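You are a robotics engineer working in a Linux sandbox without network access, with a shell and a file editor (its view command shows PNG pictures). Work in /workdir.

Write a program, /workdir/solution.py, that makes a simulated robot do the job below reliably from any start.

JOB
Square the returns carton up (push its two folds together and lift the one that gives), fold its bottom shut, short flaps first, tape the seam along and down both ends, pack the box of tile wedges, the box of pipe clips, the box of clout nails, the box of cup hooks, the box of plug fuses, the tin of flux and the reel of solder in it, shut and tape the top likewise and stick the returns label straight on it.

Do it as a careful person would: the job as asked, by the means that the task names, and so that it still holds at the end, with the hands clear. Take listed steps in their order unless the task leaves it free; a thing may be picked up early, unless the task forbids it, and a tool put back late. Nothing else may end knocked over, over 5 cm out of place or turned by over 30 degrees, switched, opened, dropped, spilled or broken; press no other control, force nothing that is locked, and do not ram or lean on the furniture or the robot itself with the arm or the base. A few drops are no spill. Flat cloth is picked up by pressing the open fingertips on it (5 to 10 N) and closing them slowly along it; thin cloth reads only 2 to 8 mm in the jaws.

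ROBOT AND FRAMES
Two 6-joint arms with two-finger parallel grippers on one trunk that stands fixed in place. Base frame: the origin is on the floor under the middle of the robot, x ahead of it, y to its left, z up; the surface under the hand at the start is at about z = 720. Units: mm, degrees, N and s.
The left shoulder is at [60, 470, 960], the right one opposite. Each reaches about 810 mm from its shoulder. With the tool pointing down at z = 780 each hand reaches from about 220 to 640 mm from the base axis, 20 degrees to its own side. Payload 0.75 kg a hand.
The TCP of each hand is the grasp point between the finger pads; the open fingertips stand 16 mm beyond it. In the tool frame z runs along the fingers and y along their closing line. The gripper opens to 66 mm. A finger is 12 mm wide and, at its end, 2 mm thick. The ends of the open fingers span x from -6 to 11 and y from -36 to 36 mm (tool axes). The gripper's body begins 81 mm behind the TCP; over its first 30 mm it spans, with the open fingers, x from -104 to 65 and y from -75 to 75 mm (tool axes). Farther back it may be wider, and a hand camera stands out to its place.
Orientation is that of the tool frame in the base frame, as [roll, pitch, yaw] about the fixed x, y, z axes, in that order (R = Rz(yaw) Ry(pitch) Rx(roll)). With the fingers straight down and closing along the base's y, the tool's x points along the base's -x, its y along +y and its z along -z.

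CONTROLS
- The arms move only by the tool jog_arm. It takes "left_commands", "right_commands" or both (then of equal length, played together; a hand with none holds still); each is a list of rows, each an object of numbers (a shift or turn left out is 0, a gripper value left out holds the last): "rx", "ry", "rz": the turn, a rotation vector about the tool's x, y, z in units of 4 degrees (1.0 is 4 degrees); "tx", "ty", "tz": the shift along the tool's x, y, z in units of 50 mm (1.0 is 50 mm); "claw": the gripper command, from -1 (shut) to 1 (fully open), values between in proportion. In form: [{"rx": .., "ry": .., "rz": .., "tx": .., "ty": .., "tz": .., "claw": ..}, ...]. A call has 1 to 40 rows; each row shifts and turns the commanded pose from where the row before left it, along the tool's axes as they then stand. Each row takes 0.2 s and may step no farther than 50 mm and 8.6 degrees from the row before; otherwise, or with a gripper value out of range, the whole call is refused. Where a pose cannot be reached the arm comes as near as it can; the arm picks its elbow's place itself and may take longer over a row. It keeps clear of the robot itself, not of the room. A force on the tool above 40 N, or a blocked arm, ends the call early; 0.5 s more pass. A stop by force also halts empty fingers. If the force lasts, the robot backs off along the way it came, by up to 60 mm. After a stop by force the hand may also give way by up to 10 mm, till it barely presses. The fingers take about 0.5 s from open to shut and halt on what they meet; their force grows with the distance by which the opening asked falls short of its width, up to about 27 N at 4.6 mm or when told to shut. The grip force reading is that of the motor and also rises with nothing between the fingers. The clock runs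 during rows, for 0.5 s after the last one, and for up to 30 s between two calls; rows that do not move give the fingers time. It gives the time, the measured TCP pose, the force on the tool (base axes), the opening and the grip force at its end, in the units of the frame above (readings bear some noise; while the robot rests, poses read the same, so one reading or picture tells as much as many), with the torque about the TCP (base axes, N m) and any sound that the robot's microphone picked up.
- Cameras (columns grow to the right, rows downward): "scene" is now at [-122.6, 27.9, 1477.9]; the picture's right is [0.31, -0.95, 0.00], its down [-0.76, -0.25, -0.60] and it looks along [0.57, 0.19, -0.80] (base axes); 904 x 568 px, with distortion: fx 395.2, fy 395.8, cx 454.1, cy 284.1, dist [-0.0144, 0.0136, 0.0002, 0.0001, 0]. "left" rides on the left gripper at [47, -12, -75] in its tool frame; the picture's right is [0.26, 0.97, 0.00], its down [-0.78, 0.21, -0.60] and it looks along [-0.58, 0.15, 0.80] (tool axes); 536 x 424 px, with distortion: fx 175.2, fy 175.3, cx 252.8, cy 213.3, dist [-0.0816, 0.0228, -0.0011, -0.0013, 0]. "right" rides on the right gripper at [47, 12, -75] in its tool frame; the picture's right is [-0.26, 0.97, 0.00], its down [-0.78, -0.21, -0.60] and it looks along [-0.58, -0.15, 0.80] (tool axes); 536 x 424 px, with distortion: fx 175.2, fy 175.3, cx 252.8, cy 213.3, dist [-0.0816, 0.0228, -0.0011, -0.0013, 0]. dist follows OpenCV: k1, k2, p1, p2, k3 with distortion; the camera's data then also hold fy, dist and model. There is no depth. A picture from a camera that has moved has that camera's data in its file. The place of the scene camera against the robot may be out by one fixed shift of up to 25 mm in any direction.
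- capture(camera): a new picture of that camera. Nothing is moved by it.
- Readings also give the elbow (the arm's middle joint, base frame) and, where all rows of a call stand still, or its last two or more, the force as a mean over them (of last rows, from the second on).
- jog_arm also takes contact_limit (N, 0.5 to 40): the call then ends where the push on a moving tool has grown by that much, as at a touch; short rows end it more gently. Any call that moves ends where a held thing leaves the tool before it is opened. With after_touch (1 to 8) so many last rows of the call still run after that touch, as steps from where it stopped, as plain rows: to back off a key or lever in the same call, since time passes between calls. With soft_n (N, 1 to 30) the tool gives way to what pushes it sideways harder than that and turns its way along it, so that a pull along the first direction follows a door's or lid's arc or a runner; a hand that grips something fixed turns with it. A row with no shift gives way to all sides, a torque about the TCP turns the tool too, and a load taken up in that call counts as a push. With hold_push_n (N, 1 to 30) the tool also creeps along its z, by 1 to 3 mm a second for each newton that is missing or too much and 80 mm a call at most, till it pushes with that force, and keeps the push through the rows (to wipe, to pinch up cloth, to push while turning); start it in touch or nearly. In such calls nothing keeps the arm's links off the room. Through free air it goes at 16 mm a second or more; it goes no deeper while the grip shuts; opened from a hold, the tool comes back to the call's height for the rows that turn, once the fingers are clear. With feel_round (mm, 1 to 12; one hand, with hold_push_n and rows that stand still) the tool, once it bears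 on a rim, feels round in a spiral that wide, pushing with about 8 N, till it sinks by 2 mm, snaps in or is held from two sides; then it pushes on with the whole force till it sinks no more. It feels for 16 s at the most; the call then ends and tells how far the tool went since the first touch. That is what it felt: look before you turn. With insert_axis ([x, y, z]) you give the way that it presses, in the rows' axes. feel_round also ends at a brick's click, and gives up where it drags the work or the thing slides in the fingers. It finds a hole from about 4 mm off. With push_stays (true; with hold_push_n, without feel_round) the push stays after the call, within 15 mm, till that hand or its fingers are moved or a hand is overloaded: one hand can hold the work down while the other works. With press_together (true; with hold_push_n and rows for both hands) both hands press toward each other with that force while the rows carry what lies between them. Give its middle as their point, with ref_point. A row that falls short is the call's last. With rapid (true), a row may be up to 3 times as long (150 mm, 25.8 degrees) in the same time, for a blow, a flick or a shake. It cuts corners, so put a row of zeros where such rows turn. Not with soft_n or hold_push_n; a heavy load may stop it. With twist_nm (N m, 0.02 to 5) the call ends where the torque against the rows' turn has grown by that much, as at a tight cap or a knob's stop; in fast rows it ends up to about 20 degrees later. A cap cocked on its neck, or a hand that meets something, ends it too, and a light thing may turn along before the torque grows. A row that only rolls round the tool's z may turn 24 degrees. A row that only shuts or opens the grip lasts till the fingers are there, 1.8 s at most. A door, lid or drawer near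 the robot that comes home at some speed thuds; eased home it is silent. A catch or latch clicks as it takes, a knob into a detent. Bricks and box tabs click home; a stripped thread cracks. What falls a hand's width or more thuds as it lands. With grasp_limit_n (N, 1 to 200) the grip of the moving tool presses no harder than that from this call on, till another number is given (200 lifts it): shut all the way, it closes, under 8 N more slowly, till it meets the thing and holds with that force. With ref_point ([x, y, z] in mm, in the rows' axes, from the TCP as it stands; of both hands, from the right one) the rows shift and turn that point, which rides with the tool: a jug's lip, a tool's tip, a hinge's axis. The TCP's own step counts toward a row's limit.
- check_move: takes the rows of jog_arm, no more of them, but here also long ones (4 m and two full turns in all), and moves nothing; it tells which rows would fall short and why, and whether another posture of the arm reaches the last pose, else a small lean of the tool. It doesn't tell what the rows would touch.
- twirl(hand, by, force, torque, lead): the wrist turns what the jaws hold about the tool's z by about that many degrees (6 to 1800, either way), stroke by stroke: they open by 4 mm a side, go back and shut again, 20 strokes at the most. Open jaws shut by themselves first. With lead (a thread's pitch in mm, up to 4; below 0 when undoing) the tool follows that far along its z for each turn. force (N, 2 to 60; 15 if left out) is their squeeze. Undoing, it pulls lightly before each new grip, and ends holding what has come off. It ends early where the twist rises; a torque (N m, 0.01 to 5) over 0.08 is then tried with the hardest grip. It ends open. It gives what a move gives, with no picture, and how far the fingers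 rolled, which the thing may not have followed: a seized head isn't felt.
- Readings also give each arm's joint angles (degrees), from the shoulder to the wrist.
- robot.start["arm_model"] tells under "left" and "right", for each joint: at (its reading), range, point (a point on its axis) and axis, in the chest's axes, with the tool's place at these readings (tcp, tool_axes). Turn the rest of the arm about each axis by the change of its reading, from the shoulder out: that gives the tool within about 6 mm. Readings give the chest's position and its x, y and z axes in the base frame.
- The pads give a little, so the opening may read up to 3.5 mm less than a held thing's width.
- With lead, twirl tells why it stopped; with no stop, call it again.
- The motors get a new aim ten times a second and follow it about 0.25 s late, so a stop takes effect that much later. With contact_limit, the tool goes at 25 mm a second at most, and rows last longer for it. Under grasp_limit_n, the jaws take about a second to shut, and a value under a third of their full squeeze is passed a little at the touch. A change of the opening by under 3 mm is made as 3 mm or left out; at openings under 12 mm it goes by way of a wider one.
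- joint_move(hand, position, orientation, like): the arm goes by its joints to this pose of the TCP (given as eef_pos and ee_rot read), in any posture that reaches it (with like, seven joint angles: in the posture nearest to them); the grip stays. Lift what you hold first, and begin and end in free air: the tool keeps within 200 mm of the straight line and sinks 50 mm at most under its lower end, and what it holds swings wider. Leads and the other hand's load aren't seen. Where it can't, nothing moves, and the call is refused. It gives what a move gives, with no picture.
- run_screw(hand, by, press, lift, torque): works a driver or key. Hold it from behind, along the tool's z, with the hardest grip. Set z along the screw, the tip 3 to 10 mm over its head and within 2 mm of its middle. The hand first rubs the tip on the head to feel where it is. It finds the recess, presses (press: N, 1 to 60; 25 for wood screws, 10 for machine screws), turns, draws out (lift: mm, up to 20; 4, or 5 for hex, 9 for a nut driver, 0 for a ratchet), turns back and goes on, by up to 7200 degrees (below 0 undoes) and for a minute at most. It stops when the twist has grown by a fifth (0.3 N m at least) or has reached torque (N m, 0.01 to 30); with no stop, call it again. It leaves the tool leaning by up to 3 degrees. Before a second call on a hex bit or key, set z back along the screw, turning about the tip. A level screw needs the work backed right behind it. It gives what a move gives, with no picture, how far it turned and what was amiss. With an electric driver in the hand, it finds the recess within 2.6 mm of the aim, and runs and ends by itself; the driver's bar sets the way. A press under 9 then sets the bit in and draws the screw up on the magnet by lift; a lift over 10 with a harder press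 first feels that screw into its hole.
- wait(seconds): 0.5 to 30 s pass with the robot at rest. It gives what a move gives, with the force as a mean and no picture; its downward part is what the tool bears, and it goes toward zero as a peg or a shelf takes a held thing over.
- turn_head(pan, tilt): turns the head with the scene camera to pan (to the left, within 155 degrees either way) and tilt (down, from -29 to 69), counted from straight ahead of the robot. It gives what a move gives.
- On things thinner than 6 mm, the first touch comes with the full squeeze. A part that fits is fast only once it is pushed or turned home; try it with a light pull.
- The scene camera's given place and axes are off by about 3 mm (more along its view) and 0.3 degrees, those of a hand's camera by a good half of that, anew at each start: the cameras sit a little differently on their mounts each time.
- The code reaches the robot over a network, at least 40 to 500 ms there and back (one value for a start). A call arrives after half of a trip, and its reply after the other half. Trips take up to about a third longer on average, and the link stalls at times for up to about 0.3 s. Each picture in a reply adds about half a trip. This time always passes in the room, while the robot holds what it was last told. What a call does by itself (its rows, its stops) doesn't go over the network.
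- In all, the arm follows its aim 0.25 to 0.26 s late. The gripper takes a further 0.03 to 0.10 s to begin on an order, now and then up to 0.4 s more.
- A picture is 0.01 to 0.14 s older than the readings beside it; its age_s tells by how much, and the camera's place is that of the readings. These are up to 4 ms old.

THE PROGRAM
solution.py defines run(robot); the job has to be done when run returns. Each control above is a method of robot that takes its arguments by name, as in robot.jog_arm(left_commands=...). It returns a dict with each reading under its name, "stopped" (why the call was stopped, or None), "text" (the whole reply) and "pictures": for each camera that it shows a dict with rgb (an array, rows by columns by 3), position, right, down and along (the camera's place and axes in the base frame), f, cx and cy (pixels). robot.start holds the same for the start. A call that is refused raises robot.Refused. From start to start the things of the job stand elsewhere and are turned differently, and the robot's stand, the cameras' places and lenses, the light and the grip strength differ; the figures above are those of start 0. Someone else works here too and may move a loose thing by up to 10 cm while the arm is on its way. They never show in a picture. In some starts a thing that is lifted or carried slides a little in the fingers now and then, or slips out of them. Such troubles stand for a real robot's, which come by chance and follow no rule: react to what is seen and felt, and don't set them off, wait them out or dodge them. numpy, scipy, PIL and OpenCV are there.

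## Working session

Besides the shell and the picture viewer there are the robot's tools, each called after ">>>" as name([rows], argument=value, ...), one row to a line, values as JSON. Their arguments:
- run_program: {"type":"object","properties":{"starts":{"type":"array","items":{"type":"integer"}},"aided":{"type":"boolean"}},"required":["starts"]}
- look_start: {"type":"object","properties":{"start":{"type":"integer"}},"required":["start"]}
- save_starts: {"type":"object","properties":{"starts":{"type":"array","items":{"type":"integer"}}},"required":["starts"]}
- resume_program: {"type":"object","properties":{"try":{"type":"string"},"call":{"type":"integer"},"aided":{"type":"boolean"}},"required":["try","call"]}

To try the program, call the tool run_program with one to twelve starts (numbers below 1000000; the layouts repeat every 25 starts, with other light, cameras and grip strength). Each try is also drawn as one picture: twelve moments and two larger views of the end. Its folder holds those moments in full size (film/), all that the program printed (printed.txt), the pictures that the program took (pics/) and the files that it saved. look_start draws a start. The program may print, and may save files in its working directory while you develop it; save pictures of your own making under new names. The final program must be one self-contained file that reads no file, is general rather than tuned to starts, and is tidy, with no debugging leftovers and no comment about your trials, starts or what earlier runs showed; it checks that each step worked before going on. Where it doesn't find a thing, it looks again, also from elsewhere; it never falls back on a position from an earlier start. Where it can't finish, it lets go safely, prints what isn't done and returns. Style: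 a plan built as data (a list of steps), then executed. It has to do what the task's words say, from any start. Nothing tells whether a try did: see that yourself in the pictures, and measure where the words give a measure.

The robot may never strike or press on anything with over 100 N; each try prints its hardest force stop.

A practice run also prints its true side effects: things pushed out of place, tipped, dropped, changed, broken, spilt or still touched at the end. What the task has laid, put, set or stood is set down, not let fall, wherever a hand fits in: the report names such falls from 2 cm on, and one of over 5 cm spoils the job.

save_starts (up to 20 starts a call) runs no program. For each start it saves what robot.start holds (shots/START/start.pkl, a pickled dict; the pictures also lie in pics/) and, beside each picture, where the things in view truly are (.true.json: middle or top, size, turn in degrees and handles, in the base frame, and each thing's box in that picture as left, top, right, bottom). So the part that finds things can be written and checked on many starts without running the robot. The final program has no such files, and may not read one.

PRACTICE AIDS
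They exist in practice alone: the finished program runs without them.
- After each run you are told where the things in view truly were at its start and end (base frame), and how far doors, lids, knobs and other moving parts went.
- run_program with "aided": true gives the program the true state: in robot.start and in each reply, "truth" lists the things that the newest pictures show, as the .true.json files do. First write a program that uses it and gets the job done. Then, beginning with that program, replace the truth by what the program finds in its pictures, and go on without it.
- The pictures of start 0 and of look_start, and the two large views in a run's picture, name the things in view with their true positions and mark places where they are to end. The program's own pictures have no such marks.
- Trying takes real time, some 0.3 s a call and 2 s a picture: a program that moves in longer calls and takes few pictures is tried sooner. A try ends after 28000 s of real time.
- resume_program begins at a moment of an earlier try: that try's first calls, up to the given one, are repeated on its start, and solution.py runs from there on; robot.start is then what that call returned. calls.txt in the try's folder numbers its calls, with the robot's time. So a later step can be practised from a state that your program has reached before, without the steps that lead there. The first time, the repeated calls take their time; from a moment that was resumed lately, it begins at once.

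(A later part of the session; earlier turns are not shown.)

```bash
cd /workdir; cat src/h_bench.py
```

```text
# ---------------------------------------------------------------- the things on the table

class Thing:
    """A thing on the table: its looks, the boxes that it fills, the hand on its side and where to search for it."""

    def __init__(self, name, parts, boxes, side, area, yaws):
        self.name, self.parts, self.boxes, self.side, self.area, self.yaws = name, parts, boxes, side, area, yaws
        self.middle = np.concatenate([part.points for part in parts]).mean(0)
        self.pose, self.near, self.setting = None, None, parts

    def lose(self):
        """Forgets the pose, but not the whereabouts."""
        if self.pose:
            self.pose, self.near = None, self.pose.p

    def blocks(self, pose=None):
        return [block(pose or self.pose, low, high) for low, high in self.boxes]


class Ware(Thing):
    """One of the things to pack. Its pose lies under its middle, with x along its length."""

    def __init__(self, name, size, looks, paint):
        self.size, self.round, self.slot = vec(*size), looks is not box_parts, None
        half = self.size / 2 * (0.9 if self.round else 1)
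        super().__init__(name, looks(size, paint), [((-half[0], -half[1], 0), (half[0], half[1], size[2]))], 'left',
                         ((170, -340), (780, 520)), range(0, 180, 15))
        self.grip, self.opening = max(size[2] - 20, 9), min(size[1] + 16, OPEN)
        self.setting = amid_table(self.parts)


WARES = [('box of tile wedges', (75, 50, 36), box_parts, 'yellow'), ('box of pipe clips', (75, 48, 34), box_parts, 'blue'),
         ('box of clout nails', (70, 45, 32), box_parts, 'orange'), ('box of cup hooks', (70, 45, 28), box_parts, 'green'),
         ('box of plug fuses', (60, 40, 22), box_parts, 'purple'), ('tin of flux', (52, 52, 34), tin_parts, 'red'),
         ('reel of solder', (52, 52, 28), reel_parts, 'dark')]
REST = vec(0, -20, 112, 0, 88, 0)
HAND_CAMERA = vec(47, 0, -75)
ALL_OVER = ((250, 300), (250, 120), (520, 300), (540, 60), (540, -160), (280, -300))
POOR, LEAFLET_LEAN = 0.15, 30


class Bench(Pilot):
    """The robot and what it has seen on its table."""

    def __init__(self, robot):
        super().__init__(robot)
        self.wares = [Ware(*row) for row in WARES]
        self.gun = Thing('tape gun', GUN_PARTS, [((-60, -12, 0), (80, 12, 45)), ((76, -30, 0), (188, 80, 56)),
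                                                 ((180, -48, 0), (249, 10, 56))],
                         'right', ((140, -700), (640, -160)), range(-48, 49, 6))
        self.label = Thing('returns label', LABEL_PARTS, [((-57, -60, 0), (84, 60, LABEL_LIFT + 1))],
                           'right', ((400, -620), (820, -60)), range(-54, 55, 6))
        self.carton = self.reserved = self.gun_home = self.label_grip = None
        self.low, self.high = vec(175, -900), vec(700, 900)
        self.guards = [block(WORLD, (175, -900, TABLE), (900, 900, 815)), block(WORLD, (690, -600, TABLE), (900, 600, 1020))]

    def loose(self, but=None):
        """The wares that lie on the table."""
        return [ware for ware in self.wares if ware.pose and ware.slot is None and ware is not but]

    def fixtures(self, but=None):
        known = [thing for thing in (self.gun, self.label) if thing.pose and thing is not but]
        return self.guards + [box for thing in known for box in thing.blocks()]

    def things(self, but=None):
        return self.fixtures(but) + [box for ware in self.loose(but) for box in ware.blocks()]

    def obstacles(self, but=None):
        return self.things(but) + ([self.carton.hull()] if self.carton else [])

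    def reach_for(self, *paths):
        for path in paths:
            self.approach(path, self.obstacles())

    def rest(self, *sides):
        for side in sides or SIDES:
            self.travel(side, REST, self.obstacles())
            if not self.arms[side].exact and not self.arms[side].load.weight:
                self.pin(side)

    def capture(self, camera):
        return View(self, camera, self.call('capture', camera=camera)['pictures'][camera])

    def look(self):
        """A picture of the table with the arms out of the way."""
        self.rest()
        return self.capture('scene')

    def peek(self, side, point, toward=None):
        """A picture of a point from a hand camera near it, if need be from a given side of it."""
        poses = []
        for bearing, slope in family(range(0, 360, 30), (35, 55, 80)):
            back = rot_z(bearing) @ rot_y(-slope) @ X
            hidden = screens(self.carton.hull(), point + 230 * back, point + 25 * back)
            if back @ toward > 0.45 if toward is not None else not hidden:
                turns = [frame(-back, x=X + 0.01) @ rot_z(roll) @ rot_y(45) for roll in range(0, 360, 30)]
                poses += [Pose(point + 230 * back - R @ HAND_CAMERA, R) for R in turns]
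        self.reach_for(self.plan(side, [Station(stack(poses), OPEN, NO_PUSH, self.obstacles() + [TOP])], want=30))
        return self.capture(side)

    def look_at(self, *spots):
        """Pictures of spots on the table, each from the nearer hand that can get there."""
        views = []
        for x, y in spots:
            for side in SIDES if y > 0 else SIDES[::-1]:
                with suppress(OutOfReach):
                    views.append(self.peek(side, vec(x, y, TABLE + 20)))
                    self.rest(side)
                    break
        return views

    def sight(self, thing, views, pose=None, slack=6, size=110):
        """How a thing suits the best of some pictures, near a pose or else near where it was last seen."""
        pose, views = pose or thing.pose, [view.behind(self.carton.hull()) for view in views]
        return fit(lambda: thing.parts, best_views(views, pose @ thing.middle, 4), pose, slack=slack, size=size)

    def find(self, thing, views):
        """Searches some pictures for a thing, round its whereabouts if they are known. Tells whether it showed."""
        thing.lose()
        area = thing.area if thing.near is None else (thing.near[:2] - 135, thing.near[:2] + 135)
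        views, taken, fits = [view.behind(self.carton.hull()) for view in views], self.obstacles()[len(self.guards):], []
        for pose in search(thing.parts, views, *area, thing.yaws, 20):
            if gap_to_blocks(Balls((pose @ thing.middle)[None], np.zeros(1)), taken) > 12:
                pose = self.sight(thing, views, pose, slack=12, size=70).pose
                patches, _ = patches_for(thing.setting, best_views(views, pose.p, 9), pose, 0, 70)
                fits.append(verdict(patches, thing.setting, pose))
        fits = [f for f in fits if f.seen > 0.45 and f.quality > POOR]
        if fits:
            thing.pose = self.sight(thing, views, max(fits, key=lambda f: f.merit).pose, slack=4).pose
        return bool(fits)

    def find_again(self, thing, view):
        """Searches a picture for a thing, then one from a hand at its whereabouts, and at last the whole table."""
        if self.find(thing, [view]) or thing.near is not None and self.find(thing, [view, *self.look_at(thing.near[:2])]):
            return
        near, thing.near = thing.near, None
        if not self.find(thing, [view, *self.look_at(*ALL_OVER)]):
            thing.near = near
            raise Trouble(f'the {thing.name} is nowhere to be seen')

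    def review(self, *things):
        """Looks whether the carton and some things, or else all unpacked wares, are still where they were."""
        view = self.look()
        self.follow_carton(view)
        things = things or [ware for ware in self.wares if ware.slot is None]
        for thing in things:
            seen = thing.pose and self.sight(thing, [view])
            if seen and seen.seen > 0.6 and seen.quality < POOR:
                thing.lose()
            elif seen and seen.seen > 0.6 and norm(seen.pose.p - thing.pose.p) > 6:
                thing.pose = seen.pose
        for thing in things:
            if not thing.pose:
                self.find_again(thing, view)
        return view

    def check_from_hand(self, thing, side):
        """Refits a thing's pose from the hand that hovers at it."""
        view = self.capture(side)
        seen = self.sight(thing, [view], size=150)
        if seen.quality < POOR or norm(seen.pose.p - thing.pose.p) > 25:
            self.find(thing, [view])
            raise Trouble(f'the {thing.name} is not where it was')
        thing.pose = seen.pose

    def sight_carton(self, view, pose=None, shaped=False):
        """How the carton suits a picture. With shaped, the long flaps' folds are fitted too."""
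        carton = self.carton
        if isinstance(carton, Tube):
            return fit(tube_parts, [view], pose or carton.pose, (carton.angle,), size=260)
        shape = [carton.folds[flap] for flap in LONG] if shaped else ()
        return fit(lambda *folds: carton_parts(carton.top, {**carton.folds, **dict(zip(LONG, folds))}), [view],
                   pose or carton.pose, shape, size=260)

    def follow_carton(self, view):
        """Updates the carton from a picture; it may have been shifted."""
        carton = self.carton
        seen = self.sight_carton(view)
        if seen.quality < 0.72 or norm(seen.pose.p - carton.pose.p) > 20:
            tries = [self.sight_carton(view, carton.pose @ slid(*shift, 0)) for shift in family((-60, 60), (-60, 60))]
            seen = max([seen, *tries], key=lambda f: f.weight)
        if seen.quality < 0.6:
            raise Trouble('the carton does not look as it should')
        carton.pose = seen.pose
        if isinstance(carton, Tube):
            carton.angle = max(abs(seen.shape[0]), 2)


# ---------------------------------------------------------------- getting ready

SURVEY = np.array([[25, -10, 145, 70, 45, 15], [-5, -15, 150, 100, 30, -110], [55, 25, 120, 75, -65, -45],
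                   [30, -10, 130, 160, 35, 40], [35, 40, 55, 165, -85, 150], [20, 0, 100, 50, 55, 140],
                   [70, 10, 125, -80, 80, 120], [65, 10, 130, -80, 40, 0], [70, 20, 115, -60, 95, -40],
                   [40, 15, 60, -5, 95, 10], [10, 45, 70, 85, 90, -30], [5, -5, 110, -50, 35, -60]], float)


def survey(bench):
    """Calibrates arms and cameras on pictures from many postures, and finds every thing in them."""
    bench.call('turn_head', pan=-5, tilt=52)
    views = [bench.look()]
    for side in SIDES:
        for q in SURVEY:
            bench.travel(side, q, bench.obstacles())
            views.append(bench.capture(side))
        bench.rest(side)
    matches = find_matches(views)
    if calibrate(bench, views, matches) < 500:
        raise Trouble('the pictures have too little in common')
    for camera in ('scene', *SIDES):
        bench.whites[camera] = table_colour([view for view in views if view.camera == camera])
    views[0] = bench.look()
    bench.carton = Tube(search(tube_parts(2), views[:1], (220, -240), (560, 160), range(-40, 41, 5), 1)[0], 2)
    bench.follow_carton(views[0])
    for thing in (bench.label, bench.gun, *bench.wares):
        if not bench.find(thing, [view for view in views if view.camera != other(thing.side)]):
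            bench.find_again(thing, views[0])
    level(bench, views)
    take_stock(bench, triangulated(views, matches))


def take_stock(bench, spots):
    """Notes the gun's place, how far the table is known to reach and, from spots on it, where the leaflet leans."""
    spread = np.concatenate([corners(box) for box in bench.obstacles()[len(bench.guards):]])[:, :2]
    x, _, z = spots[np.all(np.abs(spots - (800, 100, 880)) < (240, 200, 100), axis=1)].T
    foot = np.median(x - (z - TABLE) * math.tan(math.radians(LEAFLET_LEAN))) if len(x) > 30 else spread[:, 0].max() - 60
    bench.low, bench.high = spread.min(0), vec(foot - 15, spread[:, 1].max())
    bench.guards = [block(Pose(vec(foot - 10, 0, TABLE), rot_y(LEAFLET_LEAN)), (0, bench.label.pose.p[1] + 90, 0), (200, 600, 330))]
    bench.gun_home = bench.gun.pose


def level(bench, views):
    """Corrects the heights of arms and cameras, so that the wares are seen to stand on the table."""
    close = [view for view in views if view.camera == 'left']
    lift = np.median([fit(lambda up, parts=ware.parts: [part._replace(points=part.points + up * Z) for part in parts],
                          best_views(close, ware.pose @ ware.middle, 7), ware.pose, (0,), slack=6, size=110).shape[0]
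                      for ware in bench.wares])
    for shift in (bench.left.base, bench.right.base, bench.head_shift):
        shift[2] -= np.clip(lift, -8, 8)
    for view in views:
        view.place()
    for thing in (bench.label, bench.gun, *bench.wares):
        thing.pose = bench.sight(thing, [view for view in views if view.camera != other(thing.side)], slack=4).pose


def check_survey(bench):
    bench.review(bench.label, bench.gun, *bench.wares)


def work_sites(bench):
    """Where the carton stands to have its bottom shut, to be packed and to have its top shut."""
    x = bench.low[0] + 125
    packing = on_table(max(x, 345), np.interp(x, (345, 420), (-25, 20)), np.interp(x, (345, 420), (160, 150)))
    return on_table(max(x, 389), -62, 163), packing, on_table(max(x, 412), -55, 152)
```

```bash
cd /workdir; cat src/i_wares.py
```

```text
# ---------------------------------------------------------------- handling the wares

LEANS = range(-10, 46, 5)
PLUMB = frame(-Z, x=X)
FLOOR = 2 * BOARD
Grasp = namedtuple('Grasp', 'cost side take give')
Slot = namedtuple('Slot', 'enter x y z')
Held = namedtuple('Held', 'thing tool home width')


def ground(box, margin):
    """Balls that cover the table under a block and a margin round it."""
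    ticks = [np.linspace(-half, half, 2 + int(half / 12)) for half in box.half]
    points = np.unique(np.round((box.pose @ family(*ticks))[:, :2] / 12), axis=0) * 12
    return Balls(np.column_stack([points, np.full(len(points), TABLE + 18)]), np.full(len(points), margin + 6.0))


def room_of(bench, *paths):
    """The room near the table that the arms take on some paths."""
    centres, radii = joined(*(bench.swept(path.side, path.knots) for path in paths))
    low = centres[:, 2] - radii < TABLE + 50
    return Balls(centres[low], radii[low] + 8)


def lies_in(room, ware, pose=None):
    return len(room.radii) > 0 and gap_to_blocks(room, ware.blocks(pose)) < 0


def table_stations(ware, pose, blocks):
    """The way down to a ware on the table, for each lean of the hand and each way of turning it."""
    ways = family(LEANS, range(0, 360, 15), (0,)) if ware.round else family(LEANS, (0, 180), range(-16, 17, 8))
    R = np.array([pose.R @ rot_z(yaw) @ rot_x(tilt) @ rot_y(lean) @ PLUMB for lean, yaw, tilt in ways])
    grip, cost = pose @ (0, 0, ware.grip) + np.abs(ways[:, 2:]) / 4 * Z, np.abs(ways) @ (0.01, 0, 0.1)
    return [Station(tips_at(grip + up * Z, R), ware.opening, NO_PUSH, blocks, (), cost) for up in (90, 45, 20, 0)]


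def slot_stations(ware, carton, slot):
    """The way down into a slot of the carton, along it and a little up again."""
    leans, tilts, yaws = family(LEANS, range(-24, 25, 4), range(-20, 21, 10) if ware.round else (-4, 0, 4)).T
    R = np.array([carton.pose.R @ rot_z(yaw) @ rot_x(tilt) @ rot_y(lean) @ PLUMB for lean, tilt, yaw in zip(leans, tilts, yaws)])
    tilts = np.radians(np.abs(tilts))
    grip = (ware.grip * np.cos(tilts) + ware.size[1] / 2 * np.sin(tilts))[:, None] * Z
    way = [(slot.enter, z) for z in (205, 150, 100, slot.z + 30, slot.z + 5)] + [(slot.x, slot.z + up) for up in (4, 0, 28)]
    return [Station(tips_at(carton.pose @ (x, slot.y, z) + grip, R), ware.size[1] + 6, NO_PUSH, carton.blocks(), (),
                    tilts + np.abs(yaws) / 100) for x, z in way]


def free_slots(bench, ware):
    """Where a ware may go: two rows of two boxes, pushed to the far end, and on them the small box and the round things.

    That leaves the near end free for bending its flap in."""
    number, before = bench.wares.index(ware), [w for w in bench.wares if w.slot]
    rows = [row for row in (1, -1) if number not in (1, 3, 6) or not bench.wares[number - 1].slot
            or bench.wares[number - 1].slot.y * row < 0]
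    if number < 4:
        return [Slot(*((-45, -55), (32, 9))[number // 2], 38 * row, FLOOR) for row in rows]
    below = {row: [w.size[2] for w in before[:4] if w.slot.y * row > 0] or [34, 32] for row in rows}
    if number == 4:
        return [Slot(-40, -55, 32 * row, FLOOR + below[row][0]) for row in rows]
    return [Slot(0, 0, 32 * row, FLOOR + below[row][-1] + 2) for row in rows]


class Choices:
    """Stations with their cost for one hand, by the hand's lean."""

    def __init__(self, bench, side, stations):
        self.side, self.stations = side, stations
        self.rates = bench.rate(side, stations).reshape(len(LEANS), -1)
        self.best = self.rates.min(1)

    def at(self, lean):
        return picked(self.stations, [lean * self.rates.shape[1] + self.rates[lean].argmin()])

    def to(self, give):
        """The best grasp that serves both these stations and others."""
        lean = (self.best + give.best).argmin()
        return Grasp(self.best[lean] + give.best[lean], self.side, self.at(lean), give.at(lean))


class Packing:
    """The ways of putting a ware into the carton from places on the table."""

    def __init__(self, bench, ware, carton):
        self.bench, self.ware, self.blocks = bench, ware, bench.things(ware) + [carton.body(FLAP)]
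        self.gives = [(slot, Choices(bench, side, slot_stations(ware, carton, slot)))
                      for side in SIDES for slot in free_slots(bench, ware)]

    def takes(self, pose):
        return {side: Choices(self.bench, side, table_stations(self.ware, pose, self.blocks)) for side in SIDES}

    def best(self, pose):
        """The best grasp from a pose, and its slot."""
        takes = self.takes(pose)
        return min(((takes[give.side].to(give), slot) for slot, give in self.gives), key=lambda pair: pair[0].cost)


def parking_places(bench, ware, side, room):
    """Poses on the known table that are clear of some room and of other things, the handiest first."""
    spots = family(*(np.arange(a + 28, b - 27, 18) for a, b in zip(bench.low, bench.high)), (TABLE + 18,))
    out = np.linalg.norm(spots[:, :2] - SHOULDER[side][:2], axis=1)
    spots, out = spots[out < 700], out[out < 700]
    poses, outline = [], family((-1, 0, 1), (-1, 1), (0,)) * (ware.size / 2 - 10) + (ware.size[2] - 28) * Z
    for turn in (0,) if ware.round else (0, 30, -30, 60, -60, 90):
        R = np.array([rot_z(heading(spot - SHOULDER[side]) + turn) for spot in spots])
        balls = Balls(spots[:, None] + outline @ R.swapaxes(1, 2), np.full(len(outline), 10.0))
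        gap = gap_to_blocks(balls, [*bench.obstacles(ware), block(WORLD, (0, -900, 0), (200, 900, 900))])
        inside = (distance.cdist(balls.centres.reshape(-1, 3), room.centres) < room.radii + 18).any(1)
        free = (gap > 24) & ~inside.reshape(len(spots), -1).any(1)
        worth = np.abs(out - 420) / 3 - np.minimum(gap, 40) + abs(turn) / 3 - spots[:, 1] * SIGN[side] / 8
        poses += [(w, Pose(spot - 18 * Z, axes)) for w, spot, axes in zip(worth[free], spots[free], R[free])]
    return [pose for _, pose in sorted(poses, key=lambda pair: pair[0])]


def park(bench, ware, packing, room):
    """Moves a ware out of some room, to a place from which it can be packed. Tells whether there was a way."""
    blocks, found = bench.obstacles(ware), []
    for side in SIDES:
        take = Choices(bench, side, table_stations(ware, ware.pose, blocks))
        if take.best.min() == math.inf:
            continue
        places = parking_places(bench, ware, side, room)
        for pose in places[:20] + places[20::max(1, len(places) // 40)]:
            grasp = take.to(Choices(bench, side, table_stations(ware, pose, blocks)))
            cost = grasp.cost < math.inf and grasp.cost + packing.best(pose)[0].cost
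            if cost and cost < math.inf:
                found.append((cost + 0.05 * len(found), grasp, pose))
            if len(found) >= 6:
                break
        if found:
            _, grasp, pose = min(found, key=lambda row: row[0])
            convey(bench, ware, grasp, pose)
            bench.review()
            return True
    return False


def drag(bench, ware, room):
    """Draws a ware that is too far off to be gripped nearer, with the fingertips pressed on it. Tells whether it could."""
    plans, radius = [], norm(ware.size[:2]) / 2 - 5
    for side in SIDES:
        out = norm((ware.pose.p - SHOULDER[side])[:2])
        for bearing, length in family(range(0, 360, 15), range(30, 151, 20)):
            shift = length * rot_z(bearing)[:, 0]
            left_over = norm((ware.pose.p + shift - SHOULDER[side])[:2])
            lane = ware.pose @ (0, 0, 18) + np.linspace(0.2, 1, 9)[:, None] * shift
            lane = Balls(lane, np.full(len(lane), radius))
            if 560 < out < 760 and left_over < out - 25 and gap_to_blocks(lane, bench.fixtures() + [bench.carton.hull()]) > 0:
                blockers = [w for w in bench.loose(ware) if lies_in(lane, w)]
                cost = max(left_over, 580) + length / 5 + 150 * len(blockers) + 40 * lies_in(room, ware, ware.pose.shifted(shift))
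                plans.append((cost, side, shift, lane, blockers))
    for _, side, shift, lane, blockers in sorted(plans, key=lambda row: row[0])[:12]:
        ways = family(range(-30, 31, 15), range(10, 51, 5), (0, 90, 180, 270))
        R = np.array([rot_z(heading(SHOULDER[side] - ware.pose.p) + yaw) @ rot_y(lean) @ PLUMB @ rot_z(roll)
                      for yaw, lean, roll in ways])
        spot, press = ware.pose @ (0, 0, ware.size[2]), 2.5 * unit(shift) - 6 * Z
        way = [(50 * Z, NO_PUSH), (15 * Z, NO_PUSH), (3 * Z, -6 * Z), *((3 * Z + f * shift, press) for f in (0.3, 0.65, 1)),
               (15 * Z + shift, NO_PUSH), (50 * Z + shift, NO_PUSH)]
        blocks, cost = bench.obstacles(ware), ways[:, 1] / 60 + ways[:, 2] % 180 / 300
        try:
            path = bench.plan(side, [Station(tips_at(spot + d, R), SHUT, push, blocks, (), cost) for d, push in way])
        except OutOfReach:
            continue
        if blockers:
            return clear(bench, joined(room, lane), blockers)
        bench.rest(other(side))
        bench.reach_for(path)
        bench.follow(7, **{side: path.knots[1:]})
        ware.pose, ware.near = None, ware.pose.p + shift / 2
        bench.review()
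        return True
    return False


def clear(bench, room, wares):
    """Moves some wares to places outside some room. Tells whether it moved any."""
    upright = isinstance(bench.carton, Carton) and bench.carton.top == UPRIGHT
    site = bench.carton if upright else Carton(work_sites(bench)[1], UPRIGHT)
    room = joined(room, bench.reserved)
    for means in (lambda w: park(bench, w, Packing(bench, w, site), room), lambda w: drag(bench, w, room)):
        if any(means(ware) for ware in wares):
            return True
    return False


def make_room(bench, room, also=()):
    """Clears some room of wares, and moves some others too if it can."""
    places = {ware: ware.pose.p for ware in also}
    for _ in range(16):
        wares = [ware for ware in bench.loose()
                 if lies_in(room, ware) or ware in places and norm(ware.pose.p - places[ware]) < 10]
        if not wares:
            return
        if not clear(bench, room, wares):
            break
    if any(lies_in(room, ware) for ware in wares):
        raise Trouble('a ware cannot be moved out of the way')


def with_room(bench, planner):
    """The paths that a planner finds among given blocks. Wares that leave it none are moved first."""
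    try:
        return planner(bench.things())
    except OutOfReach:
        make_room(bench, room_of(bench, *planner(bench.fixtures())))
        return planner(bench.things())


def convey(bench, ware, grasp, place):
    """Picks a ware up and sets it down in a Slot or at a pose on the table."""
    side, arm, before = grasp.side, bench.arms[grasp.side], ware.pose
    release = len(grasp.give) - isinstance(place, Slot)
    bench.rest(other(side))
    bench.reach_for(bench.plan(side, grasp.take))
    bench.check_from_hand(ware, side)
    if ware.round:
        ware.pose = Pose(ware.pose.p, before.R)
    change = ware.pose @ before.inverse()
    down = bench.plan(side, [s._replace(poses=change @ s.poses, avoid=()) for s in grasp.take], stay=True).knots
    bench.follow(12, **{side: down})
    bench.grip(**{side: SHUT})
    if not -9 < arm.width - ware.size[1] < 4:
        ware.lose()
        raise Trouble(f'the grip has missed the {ware.name}')
    outline = ware.pose @ (family((-1, 0, 1), (-1, 1), (0, 2)) * (ware.size / 2 - 10) + 10 * Z)
    arm.load = Load(np.column_stack([arm.goal.local(outline), np.full(len(outline), 12)]), 1.5, TIP * Z, TIP * Z, None)
    arm.held, ware.pose = Held(ware, arm.goal, ware.pose, arm.width), None
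    bench.follow(12, **{side: slack(down[-2::-1])})
    knots = slack(bench.plan(side, grasp.give, load=NO_LOAD).knots)
    bench.travel(side, knots[0].q, bench.obstacles())
    bench.follow(10, **{side: knots[1:release]})
    miss = arm.pose.p - arm.goal.p
    if arm.width < ware.size[1] - 9 or norm(miss) > 16:
        raise Trouble(f'the {ware.name} has not got to its place')
    ware.slot, ware.pose = (place, arm.held.home) if isinstance(place, Slot) else (None, place)
    arm.load, arm.held = NO_LOAD, None
    bench.grip(**{side: ware.size[1] + 8})
    bench.follow(14, **{side: knots[release:] + knots[2::-1]})


def pack(bench, number):
    ware = bench.wares[number]
    if ware.slot:
        return
    keep_site(bench, 1)
    for _ in range(5):
        packing = Packing(bench, ware, bench.carton)
        grasp, slot = packing.best(ware.pose)
        if grasp.cost < 6:
            break
        if park(bench, ware, packing, bench.reserved) or grasp.cost == math.inf and free_up(bench, ware):
            continue
        break
    if grasp.cost == math.inf:
        raise Trouble(f'no hand can bring the {ware.name} into the carton')
    convey(bench, ware, grasp, slot)


def free_up(bench, ware):
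    """Makes a ware easier to take, by moving its neighbours away or else drawing it nearer. Tells whether it could."""
    for side in SIDES:
        try:
            path = bench.plan(side, table_stations(ware, ware.pose, bench.fixtures() + [bench.carton.hull()]), beside=[None])
        except OutOfReach:
            continue
        room = room_of(bench, path)
        if clear(bench, room, [w for w in bench.loose(ware) if lies_in(room, w)]):
            return True
    return drag(bench, ware, bench.reserved)


def check_packed(bench, number):
    """The ware was felt in the jaws down to its slot. It must also have left its place on the table."""
    ware = bench.wares[number]
    view = bench.review()
    seen = bench.sight(ware, [view])
    if seen.seen > 0.6 and seen.quality > 3 * POOR:
        ware.slot = None
        raise Trouble(f'the {ware.name} still lies on the table')


def swivelled(tool, shift, opening, blocks=()):
    """A shifted tool pose that may swivel a little, to keep the wrist off its straight posture."""
    yaws = vec(0, 3, -3, 6, -6)
    return Station(stack([Pose(tool.p + shift, rot_z(yaw) @ tool.R) for yaw in yaws]), opening, NO_PUSH, blocks, (), np.abs(yaws) / 5)


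def put_back(bench, side):
    """Sets what a hand holds down where it belongs."""
    arm = bench.arms[side]
    thing, tool, home, width = arm.held
    opening = min(width + 28, OPEN)
    down = [swivelled(tool, up * Z, SHUT) for up in (80, 55, 30, 15, 0)]
    path = bench.plan(side, down + [swivelled(tool, f * (65 * Z - 15 * tool.R[:, 2]), opening) for f in (0.25, 0.5, 0.75, 1)])
    bench.reach_for(path)
    bench.tread([path], 1, 5, 6)
    arm.load, arm.held, thing.pose = NO_LOAD, None, home
    bench.tread([path], 4, 5, 6)
    bench.grip(**{side: opening})
    bench.tread([path], 5, None, 10)
```

```bash
cd /workdir; cat src/k_flaps.py src/z_plan.py
```

```text
# ---------------------------------------------------------------- folding flaps

# A crease springs back by two fifths, so a short flap is tucked far in to stay out of the long flaps' way.
TUCKED, HELD, SPRUNG = 140, 105, 53


def flap_stations(carton, flap, way, blocks, along=0, later=()):
    """Shut fingers on a flap, for each fold, reach from the crease, gap and force of a way. They end clear of later blocks.

    Fingers that push an upright flap overhang it and bear on its edge. That presses the light carton down."""
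    hinge = carton.hinge(flap)
    leans, tilts, rolls = family(range(-20, 61, 10), range(-60, 61, 10), range(0, 360, 90)).T
    R = hinge.R @ np.array([rot_x(tilt) @ rot_y(lean) @ DOWN @ rot_z(roll) for lean, tilt, roll in zip(leans, tilts, rolls)])
    stations, centring = [], 50 * (flap in LONG) * np.sin(np.radians(tilts))[:, None] * hinge.R[:, 1]
    for fold, reach, gap, force in way:
        axes, board = carton.flap(flap, fold), [carton.flap_block(flap, fold)]
        avoid = [*carton.blocks(but=[flap]), *blocks, *(board if gap > 20 else ()), *(later if fold == way[-1][0] else ())]
        aside = way[-1][0] == 0 or flap in LONG and fold == 90
        steepest = 10 * (fold > 20) if flap == RIGHT else -10
        barred = leans > steepest if force and fold < 40 else (leans < (40 if flap == LEFT else 30)) & aside
        stations.append(Station(tips_at(axes @ (4 + gap, along, reach) + centring, R), SHUT, -force * axes.R[:, 0], avoid, board,
                                np.where(barred, np.inf, np.abs(tilts) / 100 + np.minimum(rolls, 1) * (way[-1][0] == TUCKED))))
    return stations


def folding(flap, last):
    """The way of fingers that fold a flap. Where the flap comes to lie on something, they end pressing the carton down."""
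    reaches, forces = {90: ((55, 55), (3, 8, 9, 18)), HELD: ((60, 30), (2, 4.5, 7, 15)), TUCKED: ((64, 45), (2, 4.5, 5, 5.5))}[last]
    folds = [*range(0, 90, 15), *(np.linspace(90, last, 4) if flap in SHORT else (82, 90))]
    way = [(fold, np.interp(fold, (55, 100), reaches), 12 * (fold == 0), np.interp(fold, (0, 15, 82, last), forces)) for fold in folds]
    return [(0, reaches[0], gap, 0) for gap in (55, 35)] + way


def check_folded(bench, side, flap, fold):
    """Feels whether a hand has got its flap as far as it should."""
    out, _, up = bench.carton.hinge(flap).local(bench.arms[side].pose @ (TIP * Z))
    if not -16 < math.degrees(math.atan2(4 - out, up)) % 360 - fold < (12 if flap in LONG else 25):
        raise Trouble('a flap does not go down')


def check_unmoved(bench, view):
    """Fingers that went their way have folded the flaps, unless the carton has gone with them."""
    before = bench.carton.pose
    bench.follow_carton(view)
    if norm(bench.carton.pose.p - before.p) > 30:
        raise Trouble('the carton has slid away from the fingers')


def fold_short_flaps(bench, last, along=0, later=()):
    """Tucks the near flap in and folds the far one, and holds them till their creases have set. Returns the hands' paths.

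    Hands that sink between the long flaps sway a little, to slip off an edge that they may have met."""
    carton = bench.carton
    paths = with_room(bench, lambda blocks: bench.plan_both(
        flap_stations(carton, NEAR, folding(NEAR, TUCKED), blocks),
        flap_stations(carton, FAR, folding(FAR, last), blocks, along, later), turn=15))
    bench.reach_for(*paths)
    bench.tread(paths, 1, -2, 6)
    bench.follow(6, **{path.side: [moved(path.side, path.knots[-3:-2], sway * carton.pose.R[:, 1])[0] for sway in (11, -11, 0)]
                       for path in paths[:1 + (last == TUCKED)]})
    bench.tread(paths, -2, None, 6)
    check_folded(bench, 'left', NEAR, TUCKED)
    check_folded(bench, 'right', FAR, last)
    bench.call('wait', seconds=26)
    return paths


def sweep(carton, flap):
    return [carton.flap_block(flap, fold) for fold in range(15, 91, 15)]


def fold_long_flaps(bench, way_out):
    """The left hand folds its flap and holds the carton by it. The right one then takes a way out and folds the other."""
    carton, paths = bench.carton, []
    for side, flap, later in (('left', LEFT, sweep(carton, RIGHT)), ('right', RIGHT, ())):
        if side == 'right':
            bench.follow(10, right=way_out)
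        carton.folds.update(dict.fromkeys(SHORT, 90))
        paths.append(bench.plan(side, flap_stations(carton, flap, folding(flap, 90), bench.things(), 0, later), turn=15))
        bench.reach_for(paths[-1])
        bench.tread(paths[-1:], 1, None, 6)
        check_folded(bench, side, flap, 90)
        if side == 'left':
            carton.folds[LEFT] = 90
            bench.follow_carton(bench.capture('scene'))
        carton.folds[flap] = SPRUNG
    bench.call('wait', seconds=25)
    for path in paths[::-1]:
        bench.retreat(path)
        bench.rest(path.side)
    check_unmoved(bench, bench.look())


def fold_bottom(bench):
    """The empty carton needs a finger behind it while the first long flap is pushed."""
    carton = bench.carton
    keep_site(bench, 0)
    if carton.folds[NEAR] == 0:
        bench.retreat(*fold_short_flaps(bench, TUCKED))
        carton.folds.update(dict.fromkeys(SHORT, 90))
        check_unmoved(bench, bench.look())
    backing = bench.plan('right', flap_stations(carton, RIGHT, [(0, 30, gap, 0) for gap in (45, 22, -1)], bench.things()))
    bench.reach_for(backing)
    bench.tread([backing], 1, None, 6)
    fold_long_flaps(bench, backing.knots[::-1])


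def fold_top(bench):
    """Over the wares only the near short flap can be tucked in; the far one is held down till a long flap covers it."""
    carton, way_out = bench.carton, []
    keep_site(bench, 2)
    if carton.folds[LEFT] == 0:
        near, far = fold_short_flaps(bench, HELD, -35, sweep(carton, LEFT))
        bench.retreat(near)
        way_out = slack(far.knots[-1:])
        for shift in ((0, 0, 35), (-5, 10, 25), (-5, 10, 30), (0, 10, 30)):
            way_out += moved('right', way_out[-1:], carton.pose.R @ shift)
    fold_long_flaps(bench, way_out)


def check_flaps(bench):
    if min(bench.sight_carton(bench.look(), shaped=True).shape) < 20:
        raise Trouble('a long flap has not kept its fold')


# ---------------------------------------------------------------- moving the carton between both hands

def squeezing_paths(bench, blocks, height, start, way, force):
    """Open fingertips press on both long walls and take the axes between them from a start along a way."""
    hull = bench.carton.hull()
    moments = [(start, 35, 0), (start, 10, 0), *((axes, 0, force) for axes in (start, *way)), (way[-1], 10, 0), (way[-1], 35, 0)]
    slopes, rolls = family(range(-50, 51, 10), (0, 180)).T

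    def stations(s):
        R = np.array([rot_x(s * slope) @ frame(-s * Y, y=X) @ rot_z(roll) for slope, roll in zip(slopes, rolls)])
        return [Station(axes @ tips_at((0, s * (HALF_WIDTH + 2 + gap), 0), R), OPEN, -s * push * axes.R[:, 1], blocks + [TOP],
                        [Block(axes.ahead(hull.half[2] - height), hull.half)], np.abs(slopes) / 60)
                for axes, gap, push in moments]

    return bench.plan_both(stations(-1), stations(1), turn=26 if len(way) > 4 else None)


def turn_over(bench):
    carton, site, height = bench.carton, work_sites(bench)[1], 105

    def paths_for(blocks):
        start, end = carton.pose.shifted(height * Z), site.shifted((carton.top - height) * Z)
        plans = []
        for sense in (1, -1):
            way = [start.shifted(up * Z) for up in (40, 80)]
            way += [carton.pose.toward(site, angle / 180) @ Pose(215 * Z, rot_y(sense * angle)) for angle in range(0, 181, 15)]
            way += [end @ Pose(up * Z, rot_y(180)) for up in (90, 50, 15, -2)]
            with suppress(OutOfReach):
                plans.append(squeezing_paths(bench, blocks, height, start, way, 12))
        if not plans:
            raise OutOfReach('the hands cannot turn the carton over')
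        return min(plans, key=lambda paths: sum(path.cost for path in paths))

    if carton.top == UPRIGHT:
        return keep_site(bench, 1)
    bench.review()
    make_room(bench, ground(Carton(site, UPRIGHT).body(), 15))
    paths = with_room(bench, paths_for)
    bench.reach_for(*paths)
    bench.tread(paths, 1, None, 10, 4)
    bench.carton = Carton(site, UPRIGHT)
    bench.reserved = joined(ground(bench.carton.body(), 35), *(ground(box, 45) for box in bench.gun.blocks()))


def slide(bench, site):
    """Slides the carton between both hands. While it is bottom up and empty, a firm squeeze would skew it."""
    carton = bench.carton
    height, force = (75, 14) if carton.top == UPRIGHT else (120, 4)
    make_room(bench, joined(*(ground(Carton(carton.pose.toward(site, f), UPRIGHT).body(), 5) for f in (0.5, 1))))
    start, end = carton.pose.shifted(height * Z), site.shifted(height * Z)
    paths = with_room(bench, lambda blocks: squeezing_paths(bench, blocks, height, start, [start.toward(end, 0.5), end], force))
    bench.reach_for(*paths)
    bench.tread(paths, 1, None, 8, 4)
    carton.pose = site


def off_site(bench, number, leeway):
    site, pose = work_sites(bench)[number], bench.carton.pose
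    return norm(site.p - pose.p) > leeway or site.angle_to(pose) > leeway / 3


def keep_site(bench, number, *things):
    """Looks at the table, and slides the carton to one of its sites unless it stands there."""
    bench.review(*things)
    if off_site(bench, number, 27):
        slide(bench, work_sites(bench)[number])
        bench.review(*things)


def check_site(bench, number):
    bench.review()
    if off_site(bench, number, 45):
        raise Trouble('the carton does not stand where it should')


# ---------------------------------------------------------------- the plan

Step = namedtuple('Step', 'words act check tries', defaults=(5,))
PLAN = [
    Step('find the things', survey, check_survey, 3),
    Step('clear the working room', clear_table, check_cleared, 10),
    Step('lay the flat carton where it can open', lay_out, check_laid_out),
    Step('square the carton up', square, check_square),
    Step('stand it bottom up', stand, partial(check_site, number=0)),
    Step('fold the bottom shut', fold_bottom, check_flaps),
    Step('tape the bottom', tape, check_tape),
    Step('turn the carton over', turn_over, partial(check_site, number=1)),
    *(Step(f'pack the {row[0]}', partial(pack, number=i), partial(check_packed, number=i), 8) for i, row in enumerate(WARES)),
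    Step('slide the carton clear of the robot', partial(keep_site, number=2), partial(check_site, number=2)),
    Step('fold the top shut', fold_top, check_flaps),
    Step('tape the top', tape, check_tape),
    Step('stick the label on', stick_label, check_label),
    Step('press the label down', press_label, check_label_straight, 2),
    Step('leave the tape gun in its place', settle_gun, check_gun),
]


def back_out(bench, side):
    """Takes a hand out of touch: the gun straight up, anything else back the way it came."""
    arm = bench.arms[side]
    if arm.held and arm.width < arm.held.width - 8:
        arm.held.thing.near = arm.pose.p
        arm.load, arm.held = NO_LOAD, None
    if not arm.held and arm.load is not LABEL_LOAD and arm.opening == SHUT and arm.width > 1.5:
        bench.grip(**{side: min(arm.width + 16, OPEN)})
    apart = np.array([np.abs(q - arm.aim).sum() for q in arm.trail or [arm.aim]])
    trail = arm.trail[:1 + np.argmax(apart < apart.min() + 3)]
    if arm.load is GUN_LOAD:
        bench.move(10, right=arm.goal.shifted(max(0, 1000 - arm.goal.p[2], 40) * Z))
    elif len(trail) > 1:
        bench.follow(14, **{side: [Knot(q) for q in trail[::-1]]})


def recover(bench):
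    """Gets both hands free and empty after something has gone wrong."""
    for side in sorted(SIDES[::-1], key=lambda side: bench.arms[side].held is not None) * 3:
        with suppress(Trouble, bench.robot.Refused):
            back_out(bench, side)
            if bench.arms[side].held:
                put_back(bench, side)
            bench.rest(side)


def carry_out(bench, step):
    """Does a step and checks it, again if need be. Tells whether it worked."""
    for _ in range(step.tries):
        try:
            step.act(bench)
            step.check(bench)
            return True
        except (Trouble, bench.robot.Refused) as trouble:
            print(f'{step.words}: {trouble}')
            recover(bench)
    return False


def lower(bench, side):
    """Sets what a hand holds down on the nearest free spot of the table."""
    arm = bench.arms[side]
    thing, tool, home, width = arm.held
    for shift in sorted(family(range(-150, 151, 30), range(-150, 151, 30), (0,)), key=norm)[1:]:
        footprint = joined(*(ground(box, 5) for box in thing.blocks(home.shifted(shift))))
        inside = np.all((footprint.centres[:, :2] > bench.low) & (footprint.centres[:, :2] < bench.high))
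        if inside and gap_to_blocks(footprint, bench.obstacles()) > 0:
            arm.held = Held(thing, tool.shifted(shift), home.shifted(shift), width)
            with suppress(OutOfReach):
                return put_back(bench, side)


def give_up(bench):
    """Lets go of whatever a hand still has, low over where it came from, and takes the hands clear."""
    recover(bench)
    with suppress(Trouble, bench.robot.Refused):
        if bench.right.load is LABEL_LOAD:
            return_label(bench)
        for side, arm in bench.arms.items():
            if arm.held:
                lower(bench, side)
    recover(bench)


def run(robot):
    bench = Bench(robot)
    for number, step in enumerate(PLAN):
        if not carry_out(bench, step):
            give_up(bench)
            print('Not done:', '; '.join(later.words for later in PLAN[number:]))
            return
    print('The job is done.')
```

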